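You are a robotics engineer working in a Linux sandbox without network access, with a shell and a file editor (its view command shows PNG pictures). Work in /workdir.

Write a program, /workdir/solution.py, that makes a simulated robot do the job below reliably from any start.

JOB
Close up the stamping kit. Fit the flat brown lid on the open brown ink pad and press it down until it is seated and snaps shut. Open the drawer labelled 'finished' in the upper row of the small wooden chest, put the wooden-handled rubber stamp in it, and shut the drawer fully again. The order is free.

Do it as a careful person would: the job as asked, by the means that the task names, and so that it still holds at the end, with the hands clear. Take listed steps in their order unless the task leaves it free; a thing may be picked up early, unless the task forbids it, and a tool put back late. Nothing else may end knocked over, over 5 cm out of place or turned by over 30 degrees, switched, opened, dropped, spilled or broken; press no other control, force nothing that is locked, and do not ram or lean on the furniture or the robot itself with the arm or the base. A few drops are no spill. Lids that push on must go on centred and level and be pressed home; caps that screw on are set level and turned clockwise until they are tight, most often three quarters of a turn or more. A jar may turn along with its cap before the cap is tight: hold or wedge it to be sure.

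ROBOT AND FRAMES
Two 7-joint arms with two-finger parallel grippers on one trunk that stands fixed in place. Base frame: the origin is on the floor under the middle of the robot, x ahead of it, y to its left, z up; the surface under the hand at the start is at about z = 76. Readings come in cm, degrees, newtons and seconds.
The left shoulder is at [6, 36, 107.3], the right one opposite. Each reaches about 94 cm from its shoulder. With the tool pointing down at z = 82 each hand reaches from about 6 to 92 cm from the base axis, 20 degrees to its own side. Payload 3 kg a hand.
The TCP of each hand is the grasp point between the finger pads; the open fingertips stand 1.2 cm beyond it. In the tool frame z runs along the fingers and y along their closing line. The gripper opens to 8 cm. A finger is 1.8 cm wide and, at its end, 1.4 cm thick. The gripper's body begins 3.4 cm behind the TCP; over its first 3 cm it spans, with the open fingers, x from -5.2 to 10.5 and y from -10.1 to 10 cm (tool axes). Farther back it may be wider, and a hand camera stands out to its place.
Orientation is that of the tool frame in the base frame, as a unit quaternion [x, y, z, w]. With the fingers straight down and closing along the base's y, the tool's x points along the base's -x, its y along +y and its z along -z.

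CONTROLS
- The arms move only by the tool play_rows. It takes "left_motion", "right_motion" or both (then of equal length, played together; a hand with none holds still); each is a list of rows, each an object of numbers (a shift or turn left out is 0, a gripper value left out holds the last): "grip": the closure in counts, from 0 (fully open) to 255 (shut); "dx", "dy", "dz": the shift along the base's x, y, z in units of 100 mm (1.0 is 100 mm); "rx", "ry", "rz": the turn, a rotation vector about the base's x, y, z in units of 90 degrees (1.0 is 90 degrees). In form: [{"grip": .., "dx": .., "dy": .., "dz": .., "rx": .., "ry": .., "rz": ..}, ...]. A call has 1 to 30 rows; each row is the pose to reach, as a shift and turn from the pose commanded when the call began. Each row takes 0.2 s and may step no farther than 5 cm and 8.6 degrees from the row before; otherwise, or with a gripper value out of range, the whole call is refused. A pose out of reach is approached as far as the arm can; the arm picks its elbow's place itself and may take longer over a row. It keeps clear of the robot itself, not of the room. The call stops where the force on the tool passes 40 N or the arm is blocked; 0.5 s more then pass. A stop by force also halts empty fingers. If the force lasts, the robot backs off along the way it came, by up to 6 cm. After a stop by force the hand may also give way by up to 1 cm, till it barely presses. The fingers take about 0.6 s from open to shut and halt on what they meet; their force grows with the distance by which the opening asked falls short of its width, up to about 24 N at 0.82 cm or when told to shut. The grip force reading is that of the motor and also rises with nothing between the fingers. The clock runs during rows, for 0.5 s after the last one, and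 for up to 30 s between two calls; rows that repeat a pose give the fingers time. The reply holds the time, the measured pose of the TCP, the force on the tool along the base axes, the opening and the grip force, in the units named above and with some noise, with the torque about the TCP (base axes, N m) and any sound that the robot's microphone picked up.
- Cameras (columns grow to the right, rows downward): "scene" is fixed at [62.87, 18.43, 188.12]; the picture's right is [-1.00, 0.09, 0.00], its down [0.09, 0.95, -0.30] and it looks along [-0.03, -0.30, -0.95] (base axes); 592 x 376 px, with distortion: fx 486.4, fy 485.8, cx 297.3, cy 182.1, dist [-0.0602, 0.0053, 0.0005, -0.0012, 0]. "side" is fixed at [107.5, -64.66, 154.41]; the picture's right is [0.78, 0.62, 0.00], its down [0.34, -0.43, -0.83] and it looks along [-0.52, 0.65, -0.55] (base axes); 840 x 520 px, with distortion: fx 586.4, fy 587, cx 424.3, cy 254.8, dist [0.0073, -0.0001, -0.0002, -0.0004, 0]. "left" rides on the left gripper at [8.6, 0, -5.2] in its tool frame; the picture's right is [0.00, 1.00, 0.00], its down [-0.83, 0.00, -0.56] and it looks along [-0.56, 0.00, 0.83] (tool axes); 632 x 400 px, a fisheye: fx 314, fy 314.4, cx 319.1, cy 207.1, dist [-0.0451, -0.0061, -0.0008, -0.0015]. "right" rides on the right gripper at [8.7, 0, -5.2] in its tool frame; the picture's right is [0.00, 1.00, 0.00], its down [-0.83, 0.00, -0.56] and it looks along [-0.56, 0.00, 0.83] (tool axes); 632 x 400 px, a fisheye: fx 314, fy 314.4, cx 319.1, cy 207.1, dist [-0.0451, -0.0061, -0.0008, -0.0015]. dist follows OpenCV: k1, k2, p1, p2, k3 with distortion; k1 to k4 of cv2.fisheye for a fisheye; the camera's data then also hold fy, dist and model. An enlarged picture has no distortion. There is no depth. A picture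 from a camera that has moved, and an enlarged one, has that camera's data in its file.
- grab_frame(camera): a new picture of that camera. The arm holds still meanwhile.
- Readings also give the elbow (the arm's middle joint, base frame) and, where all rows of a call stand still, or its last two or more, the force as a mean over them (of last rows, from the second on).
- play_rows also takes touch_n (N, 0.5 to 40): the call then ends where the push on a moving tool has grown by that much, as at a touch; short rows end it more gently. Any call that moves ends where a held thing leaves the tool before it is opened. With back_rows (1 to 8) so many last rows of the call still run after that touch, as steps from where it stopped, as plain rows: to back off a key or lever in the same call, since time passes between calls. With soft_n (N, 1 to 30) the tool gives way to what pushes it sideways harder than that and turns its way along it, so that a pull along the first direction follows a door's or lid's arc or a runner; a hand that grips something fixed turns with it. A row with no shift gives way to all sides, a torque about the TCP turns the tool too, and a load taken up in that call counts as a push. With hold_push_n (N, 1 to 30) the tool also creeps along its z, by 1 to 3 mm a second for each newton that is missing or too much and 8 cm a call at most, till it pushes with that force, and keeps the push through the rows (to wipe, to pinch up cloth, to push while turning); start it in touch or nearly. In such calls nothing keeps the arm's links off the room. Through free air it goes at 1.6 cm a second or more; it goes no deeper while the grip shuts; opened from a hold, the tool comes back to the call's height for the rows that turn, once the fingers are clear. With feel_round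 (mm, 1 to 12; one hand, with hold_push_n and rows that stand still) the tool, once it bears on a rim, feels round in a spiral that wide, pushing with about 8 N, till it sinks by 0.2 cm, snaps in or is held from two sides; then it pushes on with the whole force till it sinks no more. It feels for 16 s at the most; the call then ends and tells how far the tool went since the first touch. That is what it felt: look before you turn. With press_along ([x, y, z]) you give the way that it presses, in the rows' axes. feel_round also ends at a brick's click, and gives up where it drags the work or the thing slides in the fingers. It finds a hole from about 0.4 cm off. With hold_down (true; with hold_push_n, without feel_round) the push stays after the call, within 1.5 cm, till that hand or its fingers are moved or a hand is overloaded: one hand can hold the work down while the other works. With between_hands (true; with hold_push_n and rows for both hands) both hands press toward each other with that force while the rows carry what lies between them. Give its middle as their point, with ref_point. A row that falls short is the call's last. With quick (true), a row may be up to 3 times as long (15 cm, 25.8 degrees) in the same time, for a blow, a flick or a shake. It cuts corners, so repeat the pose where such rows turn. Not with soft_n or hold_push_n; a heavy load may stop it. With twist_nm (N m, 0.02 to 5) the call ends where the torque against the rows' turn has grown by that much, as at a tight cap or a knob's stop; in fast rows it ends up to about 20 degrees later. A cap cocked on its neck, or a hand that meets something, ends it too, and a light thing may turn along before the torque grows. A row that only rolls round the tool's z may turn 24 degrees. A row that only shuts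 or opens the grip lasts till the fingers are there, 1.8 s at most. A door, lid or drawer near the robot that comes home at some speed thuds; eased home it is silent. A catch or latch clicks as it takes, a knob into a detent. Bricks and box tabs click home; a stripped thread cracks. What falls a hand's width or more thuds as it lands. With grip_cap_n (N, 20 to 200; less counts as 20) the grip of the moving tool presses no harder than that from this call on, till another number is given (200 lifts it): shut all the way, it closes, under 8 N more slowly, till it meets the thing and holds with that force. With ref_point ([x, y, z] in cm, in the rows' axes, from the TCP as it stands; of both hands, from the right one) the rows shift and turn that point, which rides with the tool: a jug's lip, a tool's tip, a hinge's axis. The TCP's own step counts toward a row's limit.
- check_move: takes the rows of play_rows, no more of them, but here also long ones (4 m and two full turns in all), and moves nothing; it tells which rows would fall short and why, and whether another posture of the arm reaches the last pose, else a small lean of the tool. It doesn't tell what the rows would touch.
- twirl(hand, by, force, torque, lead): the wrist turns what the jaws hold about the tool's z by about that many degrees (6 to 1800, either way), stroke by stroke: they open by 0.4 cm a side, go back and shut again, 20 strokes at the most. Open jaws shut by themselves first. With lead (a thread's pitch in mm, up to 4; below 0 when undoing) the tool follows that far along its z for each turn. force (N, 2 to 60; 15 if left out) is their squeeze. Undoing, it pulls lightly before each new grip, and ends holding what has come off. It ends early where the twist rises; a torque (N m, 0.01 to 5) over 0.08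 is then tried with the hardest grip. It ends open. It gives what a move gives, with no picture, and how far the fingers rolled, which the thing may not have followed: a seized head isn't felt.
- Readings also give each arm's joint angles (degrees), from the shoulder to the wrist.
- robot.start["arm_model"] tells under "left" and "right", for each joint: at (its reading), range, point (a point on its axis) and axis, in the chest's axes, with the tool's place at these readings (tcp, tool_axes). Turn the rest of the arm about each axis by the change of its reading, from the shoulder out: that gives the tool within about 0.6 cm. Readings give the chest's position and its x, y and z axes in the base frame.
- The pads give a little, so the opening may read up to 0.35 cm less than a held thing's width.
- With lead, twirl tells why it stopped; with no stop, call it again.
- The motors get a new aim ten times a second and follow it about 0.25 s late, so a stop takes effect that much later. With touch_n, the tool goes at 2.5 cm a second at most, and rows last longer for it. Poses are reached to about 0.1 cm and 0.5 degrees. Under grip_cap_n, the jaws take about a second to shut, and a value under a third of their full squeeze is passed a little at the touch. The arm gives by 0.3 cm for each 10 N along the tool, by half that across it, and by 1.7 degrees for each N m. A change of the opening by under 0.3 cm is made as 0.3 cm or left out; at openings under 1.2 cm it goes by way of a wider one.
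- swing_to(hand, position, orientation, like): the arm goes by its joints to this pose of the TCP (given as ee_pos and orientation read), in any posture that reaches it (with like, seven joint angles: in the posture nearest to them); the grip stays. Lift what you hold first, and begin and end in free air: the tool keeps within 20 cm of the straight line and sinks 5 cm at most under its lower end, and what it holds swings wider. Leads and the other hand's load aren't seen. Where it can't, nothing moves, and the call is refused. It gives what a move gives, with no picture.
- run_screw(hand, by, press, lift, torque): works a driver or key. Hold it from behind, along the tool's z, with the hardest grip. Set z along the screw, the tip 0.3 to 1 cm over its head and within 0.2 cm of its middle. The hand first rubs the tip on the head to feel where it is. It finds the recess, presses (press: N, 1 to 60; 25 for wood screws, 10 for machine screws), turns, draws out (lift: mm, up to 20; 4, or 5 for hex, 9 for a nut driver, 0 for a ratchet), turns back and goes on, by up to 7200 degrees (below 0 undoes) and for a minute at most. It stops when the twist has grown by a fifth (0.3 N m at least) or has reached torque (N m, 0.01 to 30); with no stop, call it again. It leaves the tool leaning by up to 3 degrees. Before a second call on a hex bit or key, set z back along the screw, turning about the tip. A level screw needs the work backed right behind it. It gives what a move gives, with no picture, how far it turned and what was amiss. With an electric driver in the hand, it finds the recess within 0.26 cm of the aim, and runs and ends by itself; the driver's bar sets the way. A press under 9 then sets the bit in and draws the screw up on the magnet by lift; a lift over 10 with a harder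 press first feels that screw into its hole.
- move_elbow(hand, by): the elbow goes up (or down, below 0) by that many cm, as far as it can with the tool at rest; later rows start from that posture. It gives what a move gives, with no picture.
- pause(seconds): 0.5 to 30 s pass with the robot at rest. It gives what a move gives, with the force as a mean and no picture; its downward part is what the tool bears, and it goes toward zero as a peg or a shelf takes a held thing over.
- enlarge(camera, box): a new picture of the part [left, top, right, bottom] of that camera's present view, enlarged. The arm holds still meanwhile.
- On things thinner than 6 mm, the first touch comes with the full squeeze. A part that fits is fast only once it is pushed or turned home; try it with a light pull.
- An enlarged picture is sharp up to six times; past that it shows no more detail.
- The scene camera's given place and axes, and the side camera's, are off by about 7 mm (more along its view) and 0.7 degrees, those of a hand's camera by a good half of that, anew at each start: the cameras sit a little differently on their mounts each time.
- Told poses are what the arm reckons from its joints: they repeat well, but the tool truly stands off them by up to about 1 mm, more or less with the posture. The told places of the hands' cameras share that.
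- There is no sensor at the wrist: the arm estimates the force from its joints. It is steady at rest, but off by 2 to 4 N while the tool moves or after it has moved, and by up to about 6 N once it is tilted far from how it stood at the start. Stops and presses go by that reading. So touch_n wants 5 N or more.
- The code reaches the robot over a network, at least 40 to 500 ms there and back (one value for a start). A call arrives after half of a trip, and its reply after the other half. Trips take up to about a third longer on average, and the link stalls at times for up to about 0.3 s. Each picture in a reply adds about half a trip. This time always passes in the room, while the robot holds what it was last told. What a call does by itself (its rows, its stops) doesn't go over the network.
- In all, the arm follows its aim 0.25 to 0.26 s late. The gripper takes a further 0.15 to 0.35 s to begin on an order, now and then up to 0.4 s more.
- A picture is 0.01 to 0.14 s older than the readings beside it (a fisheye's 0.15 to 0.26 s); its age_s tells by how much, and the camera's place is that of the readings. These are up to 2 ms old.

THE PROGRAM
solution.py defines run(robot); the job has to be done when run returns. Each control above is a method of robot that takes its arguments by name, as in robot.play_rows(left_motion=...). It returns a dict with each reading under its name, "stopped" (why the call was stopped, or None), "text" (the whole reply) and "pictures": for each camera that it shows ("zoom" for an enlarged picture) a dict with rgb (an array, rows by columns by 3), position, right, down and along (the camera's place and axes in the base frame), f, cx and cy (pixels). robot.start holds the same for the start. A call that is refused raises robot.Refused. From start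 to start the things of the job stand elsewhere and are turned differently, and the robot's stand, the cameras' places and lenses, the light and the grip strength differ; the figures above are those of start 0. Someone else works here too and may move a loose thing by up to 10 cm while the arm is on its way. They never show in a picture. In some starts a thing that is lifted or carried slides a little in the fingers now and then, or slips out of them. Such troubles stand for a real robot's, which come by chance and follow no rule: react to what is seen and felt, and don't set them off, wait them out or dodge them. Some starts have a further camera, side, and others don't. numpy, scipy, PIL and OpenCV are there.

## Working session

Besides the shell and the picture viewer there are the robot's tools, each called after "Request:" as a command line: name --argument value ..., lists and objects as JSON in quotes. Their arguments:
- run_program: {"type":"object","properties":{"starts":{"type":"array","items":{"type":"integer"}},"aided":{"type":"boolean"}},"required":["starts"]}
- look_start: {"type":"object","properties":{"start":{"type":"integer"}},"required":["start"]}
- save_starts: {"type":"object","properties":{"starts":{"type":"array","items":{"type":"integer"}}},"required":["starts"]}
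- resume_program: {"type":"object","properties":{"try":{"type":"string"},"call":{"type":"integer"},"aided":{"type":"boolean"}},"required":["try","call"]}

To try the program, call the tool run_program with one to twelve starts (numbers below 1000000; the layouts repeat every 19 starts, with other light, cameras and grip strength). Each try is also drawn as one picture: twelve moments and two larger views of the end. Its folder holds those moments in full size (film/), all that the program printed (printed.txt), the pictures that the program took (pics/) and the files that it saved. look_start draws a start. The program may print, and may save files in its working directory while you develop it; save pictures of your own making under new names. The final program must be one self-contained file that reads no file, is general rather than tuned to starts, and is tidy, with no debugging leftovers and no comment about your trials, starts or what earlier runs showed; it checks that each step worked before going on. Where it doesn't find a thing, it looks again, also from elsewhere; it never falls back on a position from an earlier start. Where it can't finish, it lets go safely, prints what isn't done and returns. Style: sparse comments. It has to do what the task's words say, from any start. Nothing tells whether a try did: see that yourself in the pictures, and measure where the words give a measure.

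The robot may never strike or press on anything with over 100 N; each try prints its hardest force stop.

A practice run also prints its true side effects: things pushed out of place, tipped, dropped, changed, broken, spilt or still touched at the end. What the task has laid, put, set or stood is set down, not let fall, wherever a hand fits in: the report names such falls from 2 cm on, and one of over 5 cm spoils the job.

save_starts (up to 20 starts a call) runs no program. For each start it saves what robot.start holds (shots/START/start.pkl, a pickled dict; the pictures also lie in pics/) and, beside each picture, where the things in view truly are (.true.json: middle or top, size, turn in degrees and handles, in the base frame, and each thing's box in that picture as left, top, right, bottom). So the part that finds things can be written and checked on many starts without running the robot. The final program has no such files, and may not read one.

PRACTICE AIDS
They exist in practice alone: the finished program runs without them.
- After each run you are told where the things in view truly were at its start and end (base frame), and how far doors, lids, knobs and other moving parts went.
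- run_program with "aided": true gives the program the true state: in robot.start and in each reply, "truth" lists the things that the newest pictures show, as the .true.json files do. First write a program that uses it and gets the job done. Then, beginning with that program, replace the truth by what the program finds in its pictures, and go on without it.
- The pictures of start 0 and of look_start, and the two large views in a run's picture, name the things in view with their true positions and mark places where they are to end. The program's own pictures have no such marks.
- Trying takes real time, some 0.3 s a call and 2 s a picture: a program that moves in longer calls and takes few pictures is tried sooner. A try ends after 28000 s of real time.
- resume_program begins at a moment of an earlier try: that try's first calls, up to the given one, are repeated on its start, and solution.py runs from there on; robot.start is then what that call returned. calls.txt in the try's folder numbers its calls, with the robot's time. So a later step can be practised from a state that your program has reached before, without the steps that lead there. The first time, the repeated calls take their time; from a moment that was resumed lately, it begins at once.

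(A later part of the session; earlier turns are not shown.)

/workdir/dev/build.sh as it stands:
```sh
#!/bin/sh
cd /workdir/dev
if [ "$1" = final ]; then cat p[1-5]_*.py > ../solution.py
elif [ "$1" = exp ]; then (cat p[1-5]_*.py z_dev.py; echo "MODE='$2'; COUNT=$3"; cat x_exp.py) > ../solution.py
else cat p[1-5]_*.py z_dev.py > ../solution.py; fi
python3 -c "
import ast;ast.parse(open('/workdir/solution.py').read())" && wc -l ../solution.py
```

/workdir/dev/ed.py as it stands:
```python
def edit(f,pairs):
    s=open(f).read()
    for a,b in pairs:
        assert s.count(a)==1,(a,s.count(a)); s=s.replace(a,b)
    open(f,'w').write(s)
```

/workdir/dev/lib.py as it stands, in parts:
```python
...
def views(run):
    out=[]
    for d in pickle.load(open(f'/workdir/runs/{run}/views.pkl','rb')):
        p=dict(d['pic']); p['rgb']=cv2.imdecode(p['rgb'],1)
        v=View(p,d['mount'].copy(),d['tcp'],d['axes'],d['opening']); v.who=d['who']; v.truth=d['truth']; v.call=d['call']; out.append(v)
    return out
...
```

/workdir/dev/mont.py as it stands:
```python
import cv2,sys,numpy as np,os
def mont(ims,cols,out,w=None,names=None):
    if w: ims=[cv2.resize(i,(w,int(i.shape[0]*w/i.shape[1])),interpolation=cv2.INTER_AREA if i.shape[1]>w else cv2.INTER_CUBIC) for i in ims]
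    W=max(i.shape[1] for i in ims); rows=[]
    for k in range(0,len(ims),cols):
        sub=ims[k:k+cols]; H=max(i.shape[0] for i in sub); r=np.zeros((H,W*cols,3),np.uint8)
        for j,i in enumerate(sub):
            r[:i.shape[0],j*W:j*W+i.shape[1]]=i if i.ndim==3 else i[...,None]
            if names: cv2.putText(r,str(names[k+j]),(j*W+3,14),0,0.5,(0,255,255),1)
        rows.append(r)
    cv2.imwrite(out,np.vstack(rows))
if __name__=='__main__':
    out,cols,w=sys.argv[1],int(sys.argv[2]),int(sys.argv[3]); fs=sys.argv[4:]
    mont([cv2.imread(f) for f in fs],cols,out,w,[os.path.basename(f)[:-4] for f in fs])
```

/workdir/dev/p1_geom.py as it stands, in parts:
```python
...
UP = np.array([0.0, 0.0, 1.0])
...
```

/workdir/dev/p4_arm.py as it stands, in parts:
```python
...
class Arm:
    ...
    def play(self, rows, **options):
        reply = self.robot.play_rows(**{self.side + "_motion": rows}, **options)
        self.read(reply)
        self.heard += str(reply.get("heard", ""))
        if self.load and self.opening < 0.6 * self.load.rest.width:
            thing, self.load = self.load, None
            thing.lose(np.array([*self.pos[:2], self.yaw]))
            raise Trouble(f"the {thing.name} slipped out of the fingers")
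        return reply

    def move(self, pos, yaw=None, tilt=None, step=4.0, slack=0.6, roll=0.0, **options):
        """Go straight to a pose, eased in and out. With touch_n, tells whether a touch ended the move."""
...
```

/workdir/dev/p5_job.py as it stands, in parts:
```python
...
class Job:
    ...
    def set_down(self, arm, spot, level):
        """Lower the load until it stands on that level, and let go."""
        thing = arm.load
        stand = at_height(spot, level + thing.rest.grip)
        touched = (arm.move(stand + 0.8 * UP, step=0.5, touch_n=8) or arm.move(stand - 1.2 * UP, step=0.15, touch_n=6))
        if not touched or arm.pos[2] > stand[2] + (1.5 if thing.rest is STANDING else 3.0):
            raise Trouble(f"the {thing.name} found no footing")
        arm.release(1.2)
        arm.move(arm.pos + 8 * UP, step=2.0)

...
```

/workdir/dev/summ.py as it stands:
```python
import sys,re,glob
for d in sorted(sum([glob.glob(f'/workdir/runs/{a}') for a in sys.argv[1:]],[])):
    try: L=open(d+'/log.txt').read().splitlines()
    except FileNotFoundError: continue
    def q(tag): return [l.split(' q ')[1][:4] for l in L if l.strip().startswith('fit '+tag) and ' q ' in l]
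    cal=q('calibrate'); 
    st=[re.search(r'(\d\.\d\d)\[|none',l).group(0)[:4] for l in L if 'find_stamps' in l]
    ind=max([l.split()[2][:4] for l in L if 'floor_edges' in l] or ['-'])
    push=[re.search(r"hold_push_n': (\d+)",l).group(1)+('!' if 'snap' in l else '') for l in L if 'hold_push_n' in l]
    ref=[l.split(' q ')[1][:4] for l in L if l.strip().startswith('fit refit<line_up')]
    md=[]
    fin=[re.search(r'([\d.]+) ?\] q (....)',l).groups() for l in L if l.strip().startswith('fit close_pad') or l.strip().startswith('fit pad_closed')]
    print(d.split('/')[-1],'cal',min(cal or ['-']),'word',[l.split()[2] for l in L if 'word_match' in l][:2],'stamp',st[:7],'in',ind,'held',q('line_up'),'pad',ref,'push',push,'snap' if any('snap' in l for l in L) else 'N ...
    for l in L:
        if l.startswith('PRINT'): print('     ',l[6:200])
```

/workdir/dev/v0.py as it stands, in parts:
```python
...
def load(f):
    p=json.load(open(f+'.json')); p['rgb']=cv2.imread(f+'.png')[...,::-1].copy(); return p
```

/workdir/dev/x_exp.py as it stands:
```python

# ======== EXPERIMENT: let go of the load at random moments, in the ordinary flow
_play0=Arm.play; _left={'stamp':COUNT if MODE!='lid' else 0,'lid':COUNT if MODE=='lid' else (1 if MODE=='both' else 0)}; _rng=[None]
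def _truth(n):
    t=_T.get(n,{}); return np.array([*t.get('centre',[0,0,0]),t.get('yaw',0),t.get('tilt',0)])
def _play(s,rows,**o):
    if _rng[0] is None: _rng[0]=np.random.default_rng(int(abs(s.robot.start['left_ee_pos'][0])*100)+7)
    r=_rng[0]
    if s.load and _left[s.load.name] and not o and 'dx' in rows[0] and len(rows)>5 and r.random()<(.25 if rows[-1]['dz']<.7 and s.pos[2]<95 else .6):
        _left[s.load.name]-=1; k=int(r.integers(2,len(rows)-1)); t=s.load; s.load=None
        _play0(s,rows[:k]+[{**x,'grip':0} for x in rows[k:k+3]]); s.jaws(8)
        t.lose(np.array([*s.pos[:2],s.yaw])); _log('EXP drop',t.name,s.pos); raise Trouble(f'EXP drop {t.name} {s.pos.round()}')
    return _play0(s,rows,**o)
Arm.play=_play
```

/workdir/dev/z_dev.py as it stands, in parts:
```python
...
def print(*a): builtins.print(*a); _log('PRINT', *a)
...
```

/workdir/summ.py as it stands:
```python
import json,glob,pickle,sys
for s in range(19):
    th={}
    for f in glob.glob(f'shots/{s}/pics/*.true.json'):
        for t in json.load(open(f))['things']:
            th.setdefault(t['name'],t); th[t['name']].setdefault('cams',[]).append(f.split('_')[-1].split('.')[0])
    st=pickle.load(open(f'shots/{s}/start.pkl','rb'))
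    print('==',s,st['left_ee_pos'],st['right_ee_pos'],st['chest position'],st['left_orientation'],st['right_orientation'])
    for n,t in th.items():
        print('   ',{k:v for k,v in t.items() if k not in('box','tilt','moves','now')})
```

```bash
cd /workdir; python3 dev/summ.py '014*' | tr -d "'" | grep -v '^  ' | sed 's/word.*in / in /' | cut -c1-200; grep -c thud runs/014*/log.txt | tr '\n' ' '; echo; grep -B3 -A12 'was stopped' runs/014_start18/log.txt | cut -c1-230 | sed 's/ q \[[^]]*\]//'; echo; grep -B16 -A26 'no footing' runs/014_start103/log.txt | cut -c1-230 | sed 's/ q \[[^]]*\]//'
```

```text
014_start10 cal 0.83  in 0.40 held [0.98] pad [1.00] push [12] snap [(0.72, 1.00)]
014_start100 cal 0.83  in 0.32 held [0.98] pad [1.00] push [12!] snap [(0.72, 0.99)]
014_start102 cal 0.84  in 0.30 held [0.98] pad [1.00] push [12!] snap [(0.68, 1.00)]
014_start103 cal 0.91  in 0.32 held [0.86] pad [1.00] push [12!] snap [(0.68, 1.00)]
014_start11 cal 0.86  in 0.31 held [0.98] pad [0.99] push [12] snap [(0.83, 0.96)]
014_start17 cal 0.80  in 0.41 held [0.99] pad [1.00] push [12] snap [(0.74, 1.00)]
014_start18 cal 0.81  in 0.29 held [0.99] pad [1.00] push [12!] snap [(0.74, 1.00)]
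014_start2 cal 0.90  in 0.38 held [0.97] pad [0.99] push [12] snap [(0.75, 0.99)]
014_start6 cal 0.88  in 0.32 held [0.96] pad [1.00] push [12] snap [(0.81, 1.00)]
014_start8 cal 0.90  in 0.30 held [0.97] pad [0.99] push [12!] snap [(0.71, 0.99)]
runs/014_start10/log.txt:1 runs/014_start100/log.txt:2 runs/014_start102/log.txt:2 runs/014_start103/log.txt:2 runs/014_start11/log.txt:1 runs/014_start17/log.txt:0 runs/014_start18/log.txt:0 runs/014_start2/log.txt:1 runs/014_start6/log.txt:2 runs/014_start8/log.txt:1 
#250 t602 jaws<pick l [56.36 -5.03 77.45] yaw 0.0 z [-0.01 -0.01] F [-0.2 -1.2  0. ] op 5.98 37.7   
#251 t604 pick<close_pad l [56.36 -5.09 82.46] yaw 0.0 z [0. 0.] F [-1.7 -0.3 -1.3] op 5.98 37.8   
#252 t608 travel<line_up l [55.17  2.33 82.49] yaw -88.5 z [ 0.01 -0.  ] F [-0.5 -1.1  1. ] op 4.97 0.1  row 15 (left hand): the held thing left the tool; the commanded pose is now the measured one 
PRINT closing the ink pad: the left arm was stopped: stopped in row 15 (left hand): the held thing left the tool; the commanded pose is now the measured one
#253 t609 let_go<<module> l [55.17  2.36 85.49] yaw -88.4 z [ 0.01 -0.  ] F [-2.2 -1.3 -0.7] op 0.0 27.3   
#254 t611 jaws<let_go l [55.15  2.32 85.48] yaw -88.4 z [ 0. -0.] F [-1.   0.2 -0.7] op 6.98 0.1   
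#255 t612 jaws<let_go r [ 36.04 -53.99 120.  ] yaw -0.0 z [ 0. -0.] F [-0.9  0.1  1.3] op 7.02 0.1   
#256 t616 travel<overlook l [ 57.95  -4.56 108.03] yaw -0.2 z [-0.26 -0.  ] F [-0.9 -0.4  0.2] op 6.98 0.0   
#257 grab_frame overlook<free_spot view 65
#258 t620 travel<inspect l [55.13  2.35 85.45] yaw -88.1 z [-0. -0.] F [-2.1 -0.5 -0.3] op 6.98 0.1   
#259 grab_frame inspect<pick view 66
      find_fallen_lid sightings<refit 0.77[ 55.67   0.36 105.  ]w6.0 0.1s
      fit refit<inspect [ 55.86   0.09 106.01   0.82   8.84  -1.18] q 0.96 0.0s
      fit refit<inspect [ 55.86   0.1  106.01   0.83   8.86  -1.23] q 0.96 0.0s
      fit refit<inspect [ 55.86   0.1  106.     0.83   8.87  -1.28] q 0.96 0.0s
#260 t623 travel<inspect l [55.91  0.14 85.46] yaw -74.4 z [ 0. -0.] F [-1.  -1.8 -1.1] op 6.98 0.0   

#146 grab_frame inspect<pick view 27
      find_stamps sightings<refit 0.67[60.87  4.    0.  ]w2.45 0.66[60.8  4.   0. ]w2.45 3.0s
      fit refit<inspect [60.85  3.94  1.43] q 0.71 0.0s
#147 t375 jaws<pick l [60.69  3.92 89.25] yaw 0.9 z [-0. -0.] F [-0.8  0.2  1.7] op 5.02 0.1   
#148 t377 pick<bring_near l [60.83  3.93 84.13] yaw 1.4 z [0. 0.] F [-1.3  1.1 -0.4] op 5.02 0.3   
#149 grab_frame pick<bring_near view 28
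      find_stamps sightings<refit 0.46[61.11  4.02  0.  ]w2.45 0.18[60.1   4.69  0.  ]w2.45 2.2s
      fit refit<pick [61.11  4.05  0.94] q 0.50 0.0s
#150 t381 pick<bring_near l [61.14  4.02 83.81] yaw 1.4 z [-0. -0.] F [-2.3  0.1  1. ] op 5.02 0.1   
#151 t384 pick<bring_near l [61.07  4.04 81.31] yaw 1.4 z [0.   0.01] F [ 0.2  1.1 -0.2] op 5.02 0.0 {'touch_n': 7}  
#152 t386 jaws<pick l [61.06  4.04 81.3 ] yaw 1.4 z [0.   0.01] F [ 0.2  1.1 -0.2] op 2.27 28.4   
#153 t388 pick<bring_near l [61.15  4.13 86.33] yaw 1.9 z [-0. -0.] F [-1.6  0.9 -1.2] op 2.27 28.1   
#154 t391 travel<put_back l [49.49 -2.08 86.32] yaw -0.5 z [0. 0.] F [ 0.5  0.3 -0.8] op 2.27 28.1   
#155 t393 put_back<bring_near l [49.53 -1.97 84.28] yaw -0.5 z [0. 0.] F [-0.6  1.2  0.2] op 2.27 28.5   
#156 t395 set_down<put_back l [49.49 -2.   82.09] yaw -0.3 z [ 0.01 -0.01] F [-0.2  0.1  0.6] op 2.27 28.4 {'touch_n': 8}  
#157 t400 set_down<put_back l [49.49 -2.03 80.23] yaw -0.5 z [ 0. -0.] F [ 0.4 -0.4  2.2] op 2.27 27.8 {'touch_n': 6}  
PRINT putting the stamp in the drawer: the stamp found no footing
#158 t401 let_go<<module> l [49.46 -2.02 83.05] yaw -0.5 z [ 0. -0.] F [ 0.1  0.9 -0.6] op 2.27 28.0   
#159 t403 travel<put_back l [49.5  -2.05 86.31] yaw -0.5 z [ 0. -0.] F [-1.6  1.4 -1.8] op 2.27 28.0   
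#160 t406 travel<put_back l [61.07  4.15 86.34] yaw 0.9 z [-0.  0.] F [-0.8  0.7 -1.1] op 2.27 27.6   
#161 t408 put_back<let_go l [61.08  3.97 84.26] yaw 0.9 z [-0.  0.] F [0.  0.3 0.3] op 2.27 28.0   
#162 t410 set_down<put_back l [61.16  4.05 82.13] yaw 0.9 z [-0.  0.] F [-1.1  0.  -0.1] op 2.27 28.1 {'touch_n': 8}  
#163 t413 set_down<put_back l [61.15  4.06 81.31] yaw 0.9 z [-0.  0.] F [0.3 0.8 0.6] op 2.27 27.9 {'touch_n': 6} row 9 (left hand): TOUCH 
#164 t415 jaws<release l [61.15  4.06 81.31] yaw 0.9 z [-0.  0.] F [0.3 1.  0.5] op 3.46 0.0   
#165 t417 set_down<put_back l [61.17  4.05 89.34] yaw 0.9 z [-0.  0.] F [-0.9  0.3  0.7] op 3.46 0.0   
#166 t419 jaws<let_go l [61.18  4.06 89.32] yaw 0.9 z [-0.01 -0.01] F [-1.6 -0.2 -0.5] op 6.95 0.1   
#167 t420 jaws<let_go r [ 35.99 -54.02 120.01] yaw 0.2 z [-0.   -0.01] F [-0.6 -1.   0. ] op 6.99 0.1   
#168 t423 travel<overlook l [ 52.7   -4.2  107.97] yaw -0.1 z [-0.25  0.  ] F [-0.8  1.4  0.7] op 6.95 0.0   
#169 grab_frame overlook<free_spot view 29
#170 t426 travel<inspect l [61.06  4.1  89.36] yaw 1.3 z [-0. -0.] F [ 1.   0.6 -0.6] op 6.95 0.0   
#171 grab_frame inspect<pick view 30
      find_stamps sightings<refit 0.63[60.94  4.04  0.  ]w2.45 0.62[60.86  3.97  0.  ]w2.45 0.17[66.86 -6.95 96.  ]w2.45 2.8s
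      fit refit<inspect [60.88  3.96  0.8 ] q 0.61 0.0s
#172 t432 jaws<pick l [61.07  4.06 89.27] yaw 1.3 z [-0. -0.] F [1.6 1.1 0.7] op 4.96 0.0   
#173 t434 pick<bring_near l [60.86  3.91 84.16] yaw 0.7 z [-0. -0.] F [-1.7  0.4  0.3] op 4.96 0.0   
#174 grab_frame pick<bring_near view 31
      find_stamps sightings<refit 0.46[61.13  4.04  0.  ]w2.45 0.20[60.38  4.71  0.  ]w2.45 2.0s
      fit refit<pick [61.13  4.08  0.25] q 0.52 0.0s
#175 t438 pick<bring_near l [61.17  4.11 83.8 ] yaw 0.7 z [0. 0.] F [-0.4  0.  -1. ] op 4.96 0.0   
#176 t441 pick<bring_near l [61.16  4.1  81.28] yaw 0.7 z [-0.   -0.01] F [-0.9  1.2  0.7] op 4.96 0.0 {'touch_n': 7}  
#177 t443 jaws<pick l [61.16  4.1  81.3 ] yaw 0.7 z [-0. -0.] F [-1.   1.5  0.9] op 2.27 27.9   
#178 t445 pick<bring_near l [61.11  4.1  86.29] yaw 0.7 z [0.01 0.  ] F [-1.6  0.1  0.8] op 2.27 27.3   
#179 t448 travel<put_back l [49.47 -2.03 86.31] yaw 0.3 z [-0.01  0.  ] F [ 0.5  0.3 -0.3] op 2.25 28.7   
```

```bash
cd /workdir; grep -A200 '^#179' runs/014_start103/log.txt | grep -B3 -A3 'left the tool\|release\|floor_edges' | cut -c1-200 | sed 's/ q \[[^]]*\]//' | head -50; cd dev; python3 - <<'E'
from lib import *
V=views('014_start103')
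for i in (27,28,30,31,32,33,34,35,36): t=V[i].truth['rubber stamp']; print(i,V[i].who,t['centre'],t['yaw'],t['tilt'],t['foot_top_z'])
cv2.imwrite('/workdir/tmp/a.png',np.hstack([V[i].rgb[:,100:540,::-1] for i in (27,28)]))
E
```

```text
#179 t448 travel<put_back l [49.47 -2.03 86.31] yaw 0.3 z [-0.01  0.  ] F [ 0.5  0.3 -0.3] op 2.25 28.7   
#180 t450 put_back<bring_near l [49.53 -2.02 84.29] yaw 0.3 z [-0. -0.] F [-0.1  0.9  0.9] op 0.0 22.2  row 5 (left hand): the held thing left the tool; the commanded po
PRINT putting the stamp in the drawer: the stamp slipped out of the fingers
#181 t452 jaws<let_go l [49.53 -2.02 84.28] yaw 0.3 z [-0. -0.] F [-0.2  0.9  0.8] op 6.99 0.1   
#182 t454 let_go<<module> l [49.48 -2.04 92.28] yaw 0.3 z [-0. -0.] F [ 0.4  0.  -0.9] op 6.99 0.0   
--
#214 t547 set_down<stow_stamp l [72.45  3.79 93.74] yaw 0.0 z [0.01 0.  ] F [ 0.3 -0.2 -0.1] op 2.25 28.1 {'touch_n': 8}  
#215 t548 set_down<stow_stamp l [72.36  3.78 93.19] yaw -0.1 z [-0.  0.] F [-1.3  1.4 -0.2] op 2.25 28.5 {'touch_n': 8}  
#216 t551 set_down<stow_stamp l [72.4   3.79 92.42] yaw 0.0 z [-0.  0.] F [-1.   0.1  0.9] op 2.23 28.1 {'touch_n': 6} row 10 (left hand): TOUCH 
#217 t553 jaws<release l [72.4   3.79 92.42] yaw 0.0 z [-0.  0.] F [-1.4  0.1  0.9] op 3.42 0.0   
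#218 t556 set_down<stow_stamp l [ 72.39   3.8  100.4 ] yaw -0.1 z [-0.  0.] F [-1.9  1.3 -0.5] op 3.42 0.1   
#219 t557 travel<stamp_in_drawer l [ 72.41   3.8  103.09] yaw 0.0 z [-0.  0.] F [-1.   0.  -1.1] op 3.42 0.2   
#220 grab_frame stamp_in_drawer<stow_stamp view 36
      floor_edges stamp_in_drawer<stow_stamp 0.32 0.0s
#221 t564 travel<slide_drawer l [ 62.05   3.87 108.33] yaw -135.2 z [0. 0.] F [ 0.2  1.  -1.9] op 3.42 0.0   
#222 t566 travel<slide_drawer l [ 58.55   3.83 109.97] yaw -180.3 z [-0.   -0.01] F [ 0.1  0.  -0.1] op 3.42 0.1   
#223 t568 jaws<slide_drawer l [ 58.54   3.83 109.98] yaw -180.3 z [-0.   -0.01] F [ 0.2  0.  -0.1] op 5.04 0.0   
--
#269 t677 put_back<bring_near l [49.52 -1.97 80.47] yaw 0.0 z [0. 0.] F [-0.7  0.5  0.4] op 5.98 28.1   
#270 t680 set_down<put_back l [49.51 -2.06 78.27] yaw 0.0 z [0. 0.] F [-0.3  2.2 -0.2] op 5.98 27.8 {'touch_n': 8}  
#271 t682 set_down<put_back l [49.46 -2.06 77.47] yaw 0.0 z [0. 0.] F [-0.8  1.   2.7] op 5.98 27.9 {'touch_n': 6} row 10 (left hand): TOUCH 
#272 t684 jaws<release l [49.46 -2.05 77.47] yaw 0.0 z [0. 0.] F [-1.1  1.7  1.2] op 7.18 0.1   
#273 t687 set_down<put_back l [49.46 -2.03 85.42] yaw 0.0 z [0. 0.] F [0.4 2.2 0.4] op 7.18 0.0   
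#274 t692 travel<inspect l [ 47.17 -13.77  85.46] yaw -133.9 z [-0.    0.01] F [-0.2  2.2  0.1] op 7.18 0.0   
#275 t694 travel<inspect l [ 47.08 -14.23  85.45] yaw -140.2 z [-0.  0.] F [0.1 1.  0.9] op 7.18 0.1   
--
#292 t731 press_on<close_pad l [ 47.14 -14.42  78.34] yaw -140.2 z [0.02 0.01] F [0.9 1.9 3.1] op 5.98 28.0 {'touch_n': 6} row 16 (left hand): TOUCH 
#293 t734 press_on<close_pad l [ 47.16 -14.41  78.17] yaw -140.4 z [0.01 0.01] F [-0.2  1.  10.6] op 5.98 27.8 {'hold_push_n': 12}  snap
#294 t735 press_on<close_pad l [ 47.12 -14.38  78.19] yaw -140.3 z [0.01 0.01] F [-1.1  1.6  4.2] op 5.98 28.1   
#295 t737 jaws<release l [ 47.11 -14.34  78.08] yaw -140.3 z [0.01 0.01] F [-0.5  1.5  1.3] op 6.99 0.1   
#296 t740 close_pad<<module> l [ 47.15 -14.3   87.07] yaw -140.3 z [0.01 0.01] F [ 1.2  2.1 -0.4] op 6.99 0.1   
#297 grab_frame close_pad<<module> view 49
      fit close_pad<<module> [ 46.96 -14.43  39.76   0.68] q 1.00 0.0s
27 inspect<pick [60.3, 4.0, 80.0] -89.0 0 [77.1, 83.0]
28 pick<bring_near [60.3, 4.0, 80.0] -89.0 0 [77.1, 83.0]
30 inspect<pick [60.3, 4.0, 80.0] -90.0 0 [77.1, 83.0]
31 pick<bring_near [60.3, 4.0, 80.0] -90.0 0 [77.1, 83.0]
32 view_chest<measure_drawer [50.0, -3.3, 78.9] -110.0 0 [76.0, 81.9]
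33 inspect<pick [50.0, -3.3, 78.9] -110.0 0 [76.0, 81.9]
34 inspect<pick [50.0, -3.3, 78.9] -110.0 0 [76.0, 81.9]
35 pick<stow_stamp [50.0, -3.3, 78.9] -110.0 0 [76.0, 81.9]
36 stamp_in_drawer<stow_stamp [72.7, 3.8, 90.1] -85.0 0 [87.1, 93.0]
```

View /workdir/tmp/a.png

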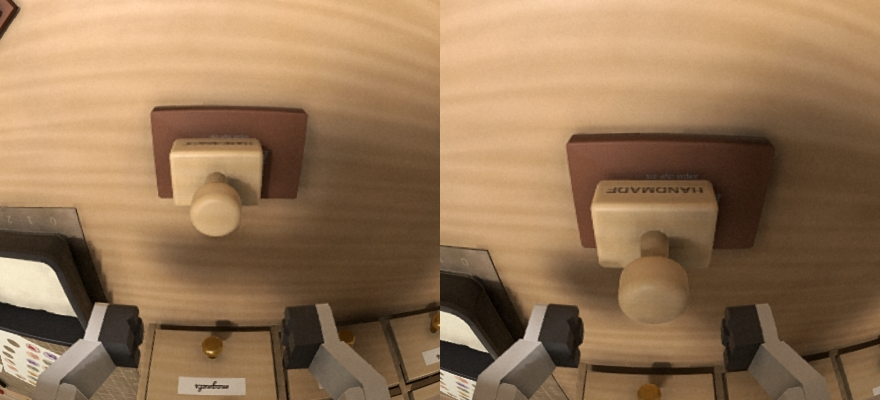

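```bash
cd /workdir; grep -n 'EXP drop' -B2 runs/014_start103/log.txt | grep '#' | cut -c1-120; printf 'def run(robot):\n    robot.pause(seconds=1)\n' > solution.py
```

```text
77-#52 t124 travel<stow_stamp l [ 71.47   3.55 103.76] yaw 1.1 z [0. 0.] F [-0.8  0.4 -0.7] op 8.0 0.2 q [21, 36, 7, 72,
78-#53 t126 jaws<travel l [ 71.47   3.55 103.77] yaw 1.1 z [0. 0.] F [-0.7  0.3 -0.7] op 8.0 0.1 q [21, 36, 7, 72, -5, 7
156-#114 t292 travel<stow_stamp l [ 64.17   4.28 103.77] yaw -0.2 z [-0.  0.] F [-0.4  1.8 -0.9] op 7.98 0.0 q [61, 26, 
157-#115 t294 jaws<travel l [ 64.12   4.26 103.79] yaw -0.1 z [ 0. -0.] F [-0.4  1.8 -0.6] op 7.98 0.1 q [61, 26, -39, 9
331-#252 t641 pick<close_pad l [59.91  4.88 82.45] yaw -89.1 z [0.   0.01] F [-0.3  0.7  0.3] op 7.98 0.1 q [17, 34, 13,
332-#253 t643 jaws<pick l [59.91  4.87 82.44] yaw -89.1 z [0.   0.01] F [-0.3  0.7  0.3] op 7.98 0.0 q [17, 34, 13, 110,
```

Request:
resume_program --try "014_start103" --call 146

```text
start 103: the program ran to its end; ended at 372 s after 1 calls; force stops 0; side effects: stamp was dropped, not set down; rubber stamp was let fall 21 cm into its place; picture: runs/015_start103/film.png
truly, at the start (base frame, cm): dye ink pad middle [47.1, -14.4, 76.6], turned -140.0 degrees; finished drawer middle [85.1, 3.7, 89.1], slid to 0.0 (shut 0.0, open 12.0); rubber stamp middle [57.2, -6.6, 78.9], turned 114.0 degrees; circles drawer middle [85.1, 16.5, 89.1], slid to 0.0 (shut 0.0, open 12.0)
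truly, at the end (base frame, cm): dye ink pad middle [47.1, -14.4, 76.6], turned -140.0 degrees; finished drawer middle [85.1, 3.7, 89.1], slid to -0.0 (shut 0.0, open 12.0); rubber stamp middle [60.3, 4.0, 80.0], turned -89.0 degrees; ink pad lid middle [60.0, 4.7, 76.5], turned -90.0 degrees; powder tray middle [72.5, -16.2, 78.3], turned -90.0 degrees; magnets drawer middle [85.1, 3.7, 79.5], slid to 0.0 (shut 0.0, open 12.0); circles drawer middle [85.1, 16.5, 89.1], slid to 0.0 (shut 0.0, open 12.0); domes drawer middle [85.1, 16.5, 79.5], slid to 0.0 (shut 0.0, open 12.0); findings chest middle [87.9, 16.5, 86.0], turned -90.0 degrees; rings drawer middle [85.1, 29.3, 89.1], slid to 0.0 (shut 0.0, open 12.0); caps drawer middle [85.1, 29.3, 79.5], slid to 0.0 (shut 0.0, open 12.0)
truly, parts that move: finished drawer slides from 0 (shut) to 120 (open) mm: 0 at the start, 0 to 116.3 on the way, -0 at the end; circles drawer slides from 0 (shut) to 120 (open) mm: 0 at the start, 0 to 0 on the way, 0 at the end; rings drawer slides from 0 (shut) to 120 (open) mm: 0 at the start, 0 to 0 on the way, 0 at the end; magnets drawer slides from 0 (shut) to 120 (open) mm: 0 at the start, 0 to 0 on the way, 0 at the end; domes drawer slides from 0 (shut) to 120 (open) mm: 0 at the start, 0 to 0 on the way, 0 at the end; caps drawer slides from 0 (shut) to 120 (open) mm: 0 at the start, 0 to 0 on the way, 0 at the end
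```

Request:
resume_program --try "014_start103" --call 53

```text
start 103: the program ran to its end; ended at 128 s after 1 calls; force stops 0; side effects: stamp was dropped, not set down; rubber stamp was let fall 23 cm into its place; picture: runs/016_start103/film.png
truly, at the start (base frame, cm): dye ink pad middle [47.1, -14.4, 76.6], turned -140.0 degrees; finished drawer middle [85.1, 3.7, 89.1], slid to 0.0 (shut 0.0, open 12.0); rubber stamp middle [57.2, -6.6, 78.9], turned 114.0 degrees; circles drawer middle [85.1, 16.5, 89.1], slid to 0.0 (shut 0.0, open 12.0)
truly, at the end (base frame, cm): dye ink pad middle [47.1, -14.4, 76.6], turned -140.0 degrees; finished drawer middle [73.7, 3.7, 89.1], slid to 11.47 (shut 0.0, open 12.0); rubber stamp middle [40.5, 5.7, 78.9], turned -83.0 degrees; finished drawer tray top [74.9, 3.7, 87.1], turned -90.0 degrees; circles drawer middle [85.1, 16.5, 89.1], slid to 0.0 (shut 0.0, open 12.0); magnets drawer middle [85.1, 3.7, 79.5], slid to 0.0 (shut 0.0, open 12.0); findings chest middle [87.9, 16.5, 86.0], turned -90.0 degrees; ink pad lid middle [60.0, 5.0, 76.5], turned -90.0 degrees; domes drawer middle [85.1, 16.5, 79.5], slid to 0.0 (shut 0.0, open 12.0); rings drawer middle [85.1, 29.3, 89.1], slid to 0.0 (shut 0.0, open 12.0); powder tray middle [72.5, -16.2, 78.3], turned -90.0 degrees; caps drawer middle [85.1, 29.3, 79.5], slid to 0.0 (shut 0.0, open 12.0)
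truly, parts that move: finished drawer slides from 0 (shut) to 120 (open) mm: 0 at the start, 0 to 116.3 on the way, 114.7 at the end; circles drawer slides from 0 (shut) to 120 (open) mm: 0 at the start, 0 to 0 on the way, 0 at the end; rings drawer slides from 0 (shut) to 120 (open) mm: 0 at the start, 0 to 0 on the way, 0 at the end; magnets drawer slides from 0 (shut) to 120 (open) mm: 0 at the start, 0 to 0 on the way, 0 at the end; domes drawer slides from 0 (shut) to 120 (open) mm: 0 at the start, 0 to 0 on the way, 0 at the end; caps drawer slides from 0 (shut) to 120 (open) mm: 0 at the start, 0 to 0 on the way, 0 at the end
```

```bash
cd /workdir/dev; python3 - <<'E'
from ed import edit
edit('p4_arm.py',[("""        if self.load and self.opening < 0.6 * self.load.rest.width:
""","""        if self.load and (self.opening < 0.6 * self.load.rest.width or "left the tool" in str(reply["stopped"])):
""")])
edit('p5_job.py',[("""        touched = (arm.move(stand + 0.8 * UP, step=0.5, touch_n=8) or arm.move(stand - 1.2 * UP, step=0.15, touch_n=6))
""","""        touched = arm.move(stand + 0.8 * UP, step=0.5, touch_n=8) or arm.move(stand - 2.0 * UP, step=0.15, touch_n=6)
""")])
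E
sed -i "s/(.25 if rows\[-1\]\['dz'\]<.7 and s.pos\[2\]<95 else .6)/(.5 if s.load.name=='lid' else .25 if rows[-1]['dz']<.7 and s.pos[2]<95 else .6)/; s/len(rows)>5/len(rows)>4/" x_exp.py; ./build.sh exp lid 3; grep -h "touch_n': 8" ../runs/014*/log.txt | grep 'slide_drawer<shut' | sed 's/ q \[[^]]*\]//' | cut -c1-170
```

```text
1157 ../solution.py
#102 t233 slide_drawer<shut_drawer l [77.28 13.28 89.4 ] yaw -179.8 z [0.82 0.  ] F [-5.   1.6 -0.7] op 5.01 0.0 {'touch_n': 8}  
#103 t228 slide_drawer<shut_drawer l [72.2   8.96 89.32] yaw -180.3 z [ 0.82 -0.01] F [1.3 0.6 0. ] op 5.0 0.2 {'touch_n': 8} row 17 (left hand): TOUCH thud
#107 t246 slide_drawer<shut_drawer l [82.28  3.58 89.29] yaw -180.0 z [ 0.82 -0.  ] F [-4.4 -1.9  0.9] op 5.0 0.0 {'touch_n': 8}  thud
#68 t166 slide_drawer<shut_drawer l [77.21  3.77 89.35] yaw -180.1 z [ 0.82 -0.  ] F [-1.5 -2.  -3.5] op 5.02 0.0 {'touch_n': 8} row 20 (left hand): TOUCH 
#131 t337 slide_drawer<shut_drawer l [77.22  3.7  89.36] yaw -180.1 z [ 0.82 -0.  ] F [-7.  -0.7 -2.7] op 5.02 0.0 {'touch_n': 8}  
#231 t592 slide_drawer<shut_drawer l [77.2   3.72 89.4 ] yaw -180.1 z [ 0.82 -0.  ] F [-4.1 -2.6 -3.1] op 5.02 0.0 {'touch_n': 8}  
#100 t213 slide_drawer<shut_drawer l [72.27  8.72 89.41] yaw -180.1 z [ 0.82 -0.  ] F [-0.3  1.   0.6] op 5.0 0.1 {'touch_n': 8} row 19 (left hand): TOUCH 
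#119 t258 slide_drawer<shut_drawer l [77.28  3.59 89.27] yaw -180.0 z [ 0.82 -0.  ] F [-6.6  2.1 -4.4] op 5.0 0.0 {'touch_n': 8}  
#203 t513 slide_drawer<shut_drawer l [82.28  3.11 89.34] yaw -180.1 z [ 0.82 -0.  ] F [ 0.2  1.6 -0.7] op 5.0 0.1 {'touch_n': 8} row 19 (left hand): TOUCH 
#103 t222 slide_drawer<shut_drawer l [72.26 13.74 89.37] yaw -180.0 z [0.82 0.  ] F [ 3.3 -1.4  0.2] op 4.99 0.1 {'touch_n': 8} row 18 (left hand): TOUCH thud
#84 t188 slide_drawer<shut_drawer l [77.47 13.4  89.38] yaw -179.6 z [0.82 0.01] F [-5.   0.4  0. ] op 5.01 0.0 {'touch_n': 8}  
#158 t366 slide_drawer<shut_drawer l [77.47 13.42 89.38] yaw -179.4 z [0.82 0.01] F [ 1.9  0.7 -1.2] op 5.01 0.1 {'touch_n': 8} row 19 (left hand): TOUCH 
#110 t260 slide_drawer<shut_drawer l [77.26  3.6  89.41] yaw -179.8 z [0.82 0.  ] F [-0.1  0.3  0.2] op 5.0 0.0 {'touch_n': 8} row 17 (left hand): TOUCH 
```

Request:
run_program --starts '[0,3,7,13,16,104,105,106]' --aided true

```text
start 0: the program ran to its end; ended at 492 s after 236 calls; force stops 0; side effects: none; picture: runs/017_start0/film.png
truly, at the start (base frame, cm): dye ink pad middle [50.0, -25.1, 76.6], turned 4.0 degrees; finished drawer middle [90.1, 3.7, 89.1], slid to 0.0 (shut 0.0, open 12.0); rubber stamp middle [50.4, -34.9, 78.9], turned 161.0 degrees
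truly, at the end (base frame, cm): dye ink pad middle [50.1, -25.0, 76.6], turned 4.0 degrees; finished drawer middle [90.1, 3.7, 89.1], slid to -0.0 (shut 0.0, open 12.0); rubber stamp middle [95.0, 1.8, 90.1], turned 91.0 degrees
truly, parts that move: finished drawer slides from 0 (shut) to 120 (open) mm: 0 at the start, 0 to 117.6 on the way, -0 at the end; magnets drawer slides from 0 (shut) to 120 (open) mm: 0 at the start, 0 to 0 on the way, 0 at the end; circles drawer slides from 0 (shut) to 120 (open) mm: 0 at the start, 0 to 0 on the way, 0 at the end; domes drawer slides from 0 (shut) to 120 (open) mm: 0 at the start, 0 to 0 on the way, 0 at the end; rings drawer slides from 0 (shut) to 120 (open) mm: 0 at the start, 0 to 0 on the way, 0 at the end; caps drawer slides from 0 (shut) to 120 (open) mm: 0 at the start, 0 to 0 on the way, 0 at the end
closing the ink pad: EXP drop lid [ 50. -25.  82.]
closing the ink pad: EXP drop lid [ 54. -12.  83.]
closing the ink pad: the fingers met something beside the lid
closing the ink pad: the fingers met something beside the lid
closing the ink pad: the fingers met something beside the lid
closing the ink pad: the fingers met something beside the lid
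closing the ink pad: the fingers met something beside the lid
closing the ink pad: the fingers met something beside the lid
NOT DONE: closing the ink pad

start 3: the program ran to its end; ended at 369 s after 176 calls; force stops 0; side effects: none; picture: runs/017_start3/film.png
truly, at the start (base frame, cm): dye ink pad middle [43.9, -21.3, 76.6], turned -81.0 degrees; finished drawer middle [80.1, 13.7, 89.1], slid to 0.0 (shut 0.0, open 12.0); rubber stamp middle [44.9, -3.8, 78.9], turned -95.0 degrees
truly, at the end (base frame, cm): dye ink pad middle [43.8, -21.3, 76.6], turned -80.0 degrees; finished drawer middle [80.2, 13.6, 89.1], slid to -0.0 (shut 0.0, open 12.0); rubber stamp middle [79.3, 13.7, 90.1], turned -90.0 degrees
truly, parts that move: finished drawer slides from 0 (shut) to 120 (open) mm: 0 at the start, 0 to 116.8 on the way, -0 at the end; circles drawer slides from 0 (shut) to 120 (open) mm: 0 at the start, 0 to 0 on the way, 0 at the end; rings drawer slides from 0 (shut) to 120 (open) mm: 0 at the start, 0 to 0.1 on the way, 0.1 at the end; magnets drawer slides from 0 (shut) to 120 (open) mm: 0 at the start, 0 to 0 on the way, 0 at the end; domes drawer slides from 0 (shut) to 120 (open) mm: 0 at the start, 0 to 0 on the way, 0 at the end; caps drawer slides from 0 (shut) to 120 (open) mm: 0 at the start, 0 to 0.1 on the way, 0.1 at the end
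putting the stamp in the drawer: the stamp is no longer between the fingers
closing the ink pad: EXP drop lid [ 44. -25.  82.]
closing the ink pad: EXP drop lid [ 45. -25.  83.]
closing the ink pad: EXP drop lid [46.  5. 82.]

start 7: the program ran to its end; ended at 348 s after 162 calls; force stops 0; side effects: none; picture: runs/017_start7/film.png
truly, at the start (base frame, cm): dye ink pad middle [55.8, -8.9, 76.6], turned 116.0 degrees; finished drawer middle [90.1, 3.7, 89.1], slid to 0.0 (shut 0.0, open 12.0); rubber stamp middle [44.6, -25.8, 78.9], turned 158.0 degrees; finished drawer tray top [91.4, 3.7, 87.1], turned -90.0 degrees
truly, at the end (base frame, cm): dye ink pad middle [55.8, -8.9, 76.6], turned 116.0 degrees; finished drawer middle [90.1, 3.7, 89.1], slid to -0.0 (shut 0.0, open 12.0); rubber stamp middle [89.1, 3.7, 90.1], turned -90.0 degrees
truly, parts that move: finished drawer slides from 0 (shut) to 120 (open) mm: 0 at the start, 0 to 116.8 on the way, -0 at the end; magnets drawer slides from 0 (shut) to 120 (open) mm: 0 at the start, 0 to 0 on the way, 0 at the end; circles drawer slides from 0 (shut) to 120 (open) mm: 0 at the start, 0 to 0 on the way, 0 at the end; domes drawer slides from 0 (shut) to 120 (open) mm: 0 at the start, 0 to 0 on the way, 0 at the end; rings drawer slides from 0 (shut) to 120 (open) mm: 0 at the start, 0 to 0 on the way, 0 at the end; caps drawer slides from 0 (shut) to 120 (open) mm: 0 at the start, 0 to 0 on the way, 0 at the end
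closing the ink pad: EXP drop lid [65.  5. 82.]
closing the ink pad: EXP drop lid [54.  4. 82.]
closing the ink pad: EXP drop lid [55.  4. 82.]

start 13: the program ran to its end; ended at 224 s after 100 calls; force stops 0; side effects: none; picture: runs/017_start13/film.png
truly, at the start (base frame, cm): dye ink pad middle [46.1, 6.3, 76.6], turned 170.0 degrees; finished drawer middle [85.1, 8.7, 89.1], slid to 0.0 (shut 0.0, open 12.0); rubber stamp middle [53.2, -20.5, 78.9], turned -171.0 degrees
truly, at the end (base frame, cm): dye ink pad middle [46.1, 6.5, 76.6], turned 170.0 degrees; finished drawer middle [85.2, 8.7, 89.1], slid to -0.0 (shut 0.0, open 12.0); rubber stamp middle [84.4, 8.6, 90.1], turned -89.0 degrees
truly, parts that move: finished drawer slides from 0 (shut) to 120 (open) mm: 0 at the start, 0 to 118.2 on the way, -0 at the end; circles drawer slides from 0 (shut) to 120 (open) mm: 0 at the start, 0 to 0 on the way, 0 at the end; magnets drawer slides from 0 (shut) to 120 (open) mm: 0 at the start, 0 to 0.2 on the way, 0.2 at the end; domes drawer slides from 0 (shut) to 120 (open) mm: 0 at the start, 0 to 0 on the way, 0 at the end; rings drawer slides from 0 (shut) to 120 (open) mm: 0 at the start, 0 to 0 on the way, 0 at the end; caps drawer slides from 0 (shut) to 120 (open) mm: 0 at the start, 0 to 0 on the way, 0 at the end

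start 16: the program ran to its end; ended at 405 s after 200 calls; force stops 0; side effects: none; picture: runs/017_start16/film.png
truly, at the start (base frame, cm): dye ink pad middle [45.7, -23.7, 76.6], turned -177.0 degrees; finished drawer middle [85.1, 8.7, 89.1], slid to 0.0 (shut 0.0, open 12.0); rubber stamp middle [60.1, -36.7, 78.9], turned 75.0 degrees
truly, at the end (base frame, cm): dye ink pad middle [45.7, -23.8, 76.6], turned -177.0 degrees; finished drawer middle [85.2, 8.7, 89.1], slid to -0.0 (shut 0.0, open 12.0); rubber stamp middle [84.4, 8.7, 90.1], turned 91.0 degrees
truly, parts that move: finished drawer slides from 0 (shut) to 120 (open) mm: 0 at the start, 0 to 117.6 on the way, -0 at the end; circles drawer slides from 0 (shut) to 120 (open) mm: 0 at the start, 0 to 0 on the way, 0 at the end; magnets drawer slides from 0 (shut) to 120 (open) mm: 0 at the start, 0 to 0 on the way, 0 at the end; domes drawer slides from 0 (shut) to 120 (open) mm: 0 at the start, 0 to 0 on the way, 0 at the end; rings drawer slides from 0 (shut) to 120 (open) mm: 0 at the start, 0 to 0 on the way, 0 at the end; caps drawer slides from 0 (shut) to 120 (open) mm: 0 at the start, 0 to 0 on the way, 0 at the end; punch lever turns from 0 (shut) to 14 (open) degrees: -0 at the start, -0 to -0 on the way, -0 at the end; lighter safety switch slides from 0 (shut) to 5 (open) mm: 0 at the start, 0 to 0 on the way, 0 at the end
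closing the ink pad: EXP drop lid [60. 10. 82.]
closing the ink pad: EXP drop lid [60. 10. 82.]
closing the ink pad: EXP drop lid [60. 10. 82.]

start 104: the program ran to its end; ended at 336 s after 163 calls; force stops 0; side effects: none; picture: runs/017_start104/film.png
truly, at the start (base frame, cm): dye ink pad middle [47.2, -16.4, 76.6], turned 92.0 degrees; finished drawer middle [85.1, 13.7, 89.1], slid to 0.0 (shut 0.0, open 12.0); rubber stamp middle [41.0, -1.1, 78.9], turned 66.0 degrees
truly, at the end (base frame, cm): dye ink pad middle [47.2, -16.4, 76.6], turned 92.0 degrees; finished drawer middle [85.2, 13.6, 89.1], slid to -0.0 (shut 0.0, open 12.0); rubber stamp middle [84.4, 13.6, 90.1], turned 90.0 degrees
truly, parts that move: finished drawer slides from 0 (shut) to 120 (open) mm: 0 at the start, 0 to 118.6 on the way, -0 at the end; circles drawer slides from 0 (shut) to 120 (open) mm: 0 at the start, 0 to 0 on the way, 0 at the end; magnets drawer slides from 0 (shut) to 120 (open) mm: 0 at the start, 0 to 0 on the way, 0 at the end; domes drawer slides from 0 (shut) to 120 (open) mm: 0 at the start, 0 to 0 on the way, 0 at the end; rings drawer slides from 0 (shut) to 120 (open) mm: 0 at the start, 0 to 0.3 on the way, 0.3 at the end; caps drawer slides from 0 (shut) to 120 (open) mm: 0 at the start, 0 to 0.4 on the way, 0.4 at the end
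closing the ink pad: EXP drop lid [60. 15. 82.]
closing the ink pad: EXP drop lid [56. 11. 82.]
closing the ink pad: EXP drop lid [57. 12. 82.]

start 105: the program ran to its end; ended at 346 s after 169 calls; force stops 0; side effects: none; picture: runs/017_start105/film.png
truly, at the start (base frame, cm): dye ink pad middle [44.5, -12.5, 76.6], turned 26.0 degrees; finished drawer middle [85.1, 13.7, 89.1], slid to 0.0 (shut 0.0, open 12.0); rubber stamp middle [52.8, 0.7, 78.9], turned -120.0 degrees; finished drawer tray top [86.4, 13.7, 87.1], turned -90.0 degrees
truly, at the end (base frame, cm): dye ink pad middle [44.6, -12.5, 76.6], turned 26.0 degrees; finished drawer middle [85.2, 13.6, 89.1], slid to -0.0 (shut 0.0, open 12.0); rubber stamp middle [84.2, 13.6, 90.1], turned -90.0 degrees
truly, parts that move: finished drawer slides from 0 (shut) to 120 (open) mm: 0 at the start, 0 to 117 on the way, -0 at the end; circles drawer slides from 0 (shut) to 120 (open) mm: 0 at the start, 0 to 0 on the way, 0 at the end; magnets drawer slides from 0 (shut) to 120 (open) mm: 0 at the start, 0 to 0 on the way, 0 at the end; domes drawer slides from 0 (shut) to 120 (open) mm: 0 at the start, 0 to 0 on the way, 0 at the end; rings drawer slides from 0 (shut) to 120 (open) mm: 0 at the start, 0 to 0.2 on the way, 0.2 at the end; caps drawer slides from 0 (shut) to 120 (open) mm: 0 at the start, 0 to 0.2 on the way, 0.2 at the end
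closing the ink pad: EXP drop lid [57.  9. 82.]
closing the ink pad: EXP drop lid [50.  4. 82.]
closing the ink pad: EXP drop lid [51. 16. 82.]

start 106: the program ran to its end; ended at 213 s after 102 calls; force stops 0; side effects: none; picture: runs/017_start106/film.png
truly, at the start (base frame, cm): dye ink pad middle [36.0, 1.6, 76.6], turned 167.0 degrees; finished drawer middle [80.1, 8.7, 89.1], slid to 0.0 (shut 0.0, open 12.0); rubber stamp middle [39.9, -14.6, 78.9], turned -1.0 degrees
truly, at the end (base frame, cm): dye ink pad middle [36.0, 1.5, 76.6], turned 167.0 degrees; finished drawer middle [80.2, 8.6, 89.1], slid to -0.0 (shut 0.0, open 12.0); rubber stamp middle [84.6, 6.4, 90.1], turned 94.0 degrees
truly, parts that move: finished drawer slides from 0 (shut) to 120 (open) mm: 0 at the start, 0 to 117.2 on the way, -0 at the end; circles drawer slides from 0 (shut) to 120 (open) mm: 0 at the start, 0 to 0 on the way, 0 at the end; rings drawer slides from 0 (shut) to 120 (open) mm: 0 at the start, 0 to 0.3 on the way, 0.3 at the end; magnets drawer slides from 0 (shut) to 120 (open) mm: 0 at the start, 0 to 0 on the way, 0 at the end; domes drawer slides from 0 (shut) to 120 (open) mm: 0 at the start, 0 to 0 on the way, 0 at the end; caps drawer slides from 0 (shut) to 120 (open) mm: 0 at the start, 0 to 0.2 on the way, 0.2 at the end
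```

```bash
cd /workdir; grep -m1 -B16 'met something beside' runs/017_start0/log.txt | cut -c1-190 | sed 's/ q \[[^]]*\]//'; tail -3 runs/017_start0/log.txt; cd dev; python3 - <<'E'
from lib import *
V=views('017_start0'); cv2.imwrite('/workdir/tmp/a.png',np.hstack([V[i].rgb[:,100:540,::-1] for i in (-2,-1)]))
E
```

```text
      fit refit<inspect [ 52.71 -17.21   1.2    0.09  -1.66  -0.69] q 1.00 0.0s
#149 t318 travel<inspect r [ 52.78 -17.38  85.48] yaw 2.2 z [ 0. -0.] F [ 0.6  1.7 -0.5] op 7.0 0.1   
#150 grab_frame inspect<pick view 33
      find_fallen_lid sightings<refit 0.87[ 52.23 -17.29   0.  ]w6.0 0.1s
      fit refit<inspect [ 52.64 -17.27   1.99   0.17  -1.97  -0.4 ] q 0.92 0.0s
      fit refit<inspect [ 52.64 -17.27   1.98   0.17  -1.99  -0.4 ] q 0.92 0.0s
      fit refit<inspect [ 52.63 -17.27   1.98   0.18  -2.01  -0.4 ] q 0.90 0.0s
#151 t320 jaws<pick r [ 52.68 -17.35  85.44] yaw 2.2 z [ 0. -0.] F [ 1.2  0.9 -0.7] op 7.4 0.0   
#152 t322 pick<bring_near r [ 52.76 -17.25  80.41] yaw 1.9 z [-0.  0.] F [0.2 1.8 1.3] op 7.4 0.0   
#153 grab_frame pick<bring_near view 34
      find_fallen_lid sightings<refit 0.77[ 52.14 -17.02   0.  ]w6.0 0.1s
      fit refit<pick [ 52.71 -17.3    2.41   0.04  -0.04   0.02] q 0.98 0.0s
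      fit refit<pick [ 52.5  -17.19   0.91   0.36  -2.95  -0.78] q 0.82 0.0s
      fit refit<pick [ 52.23 -16.95   2.91   0.97   1.49  -6.8 ] q 0.57 0.0s
#154 t324 pick<bring_near r [ 52.73 -17.27  80.  ] yaw 1.8 z [0.01 0.  ] F [0.  1.  1.1] op 7.4 0.0   
#155 t326 pick<bring_near r [ 52.69 -17.3   77.99] yaw 1.9 z [-0.  0.] F [0.8 0.2 0.9] op 7.4 0.0 {'touch_n': 7} row 9 (right hand): TOUCH 
PRINT closing the ink pad: the fingers met something beside the lid
TRUE ink pad lid {'centre': [52.7, -17.3, 76.5], 'yaw': -178.0, 'tilt': 0, 'foot_top_z': [76.0, 77.1]}
TRUE dye ink pad {'centre': [50.1, -25.0, 76.6], 'yaw': 4.0, 'tilt': 0, 'foot_top_z': [76.0, 77.3]}
TRUE rubber stamp {'centre': [95.0, 1.8, 90.1], 'yaw': 91.0, 'tilt': 0, 'foot_top_z': [87.1, 93.0]}
```

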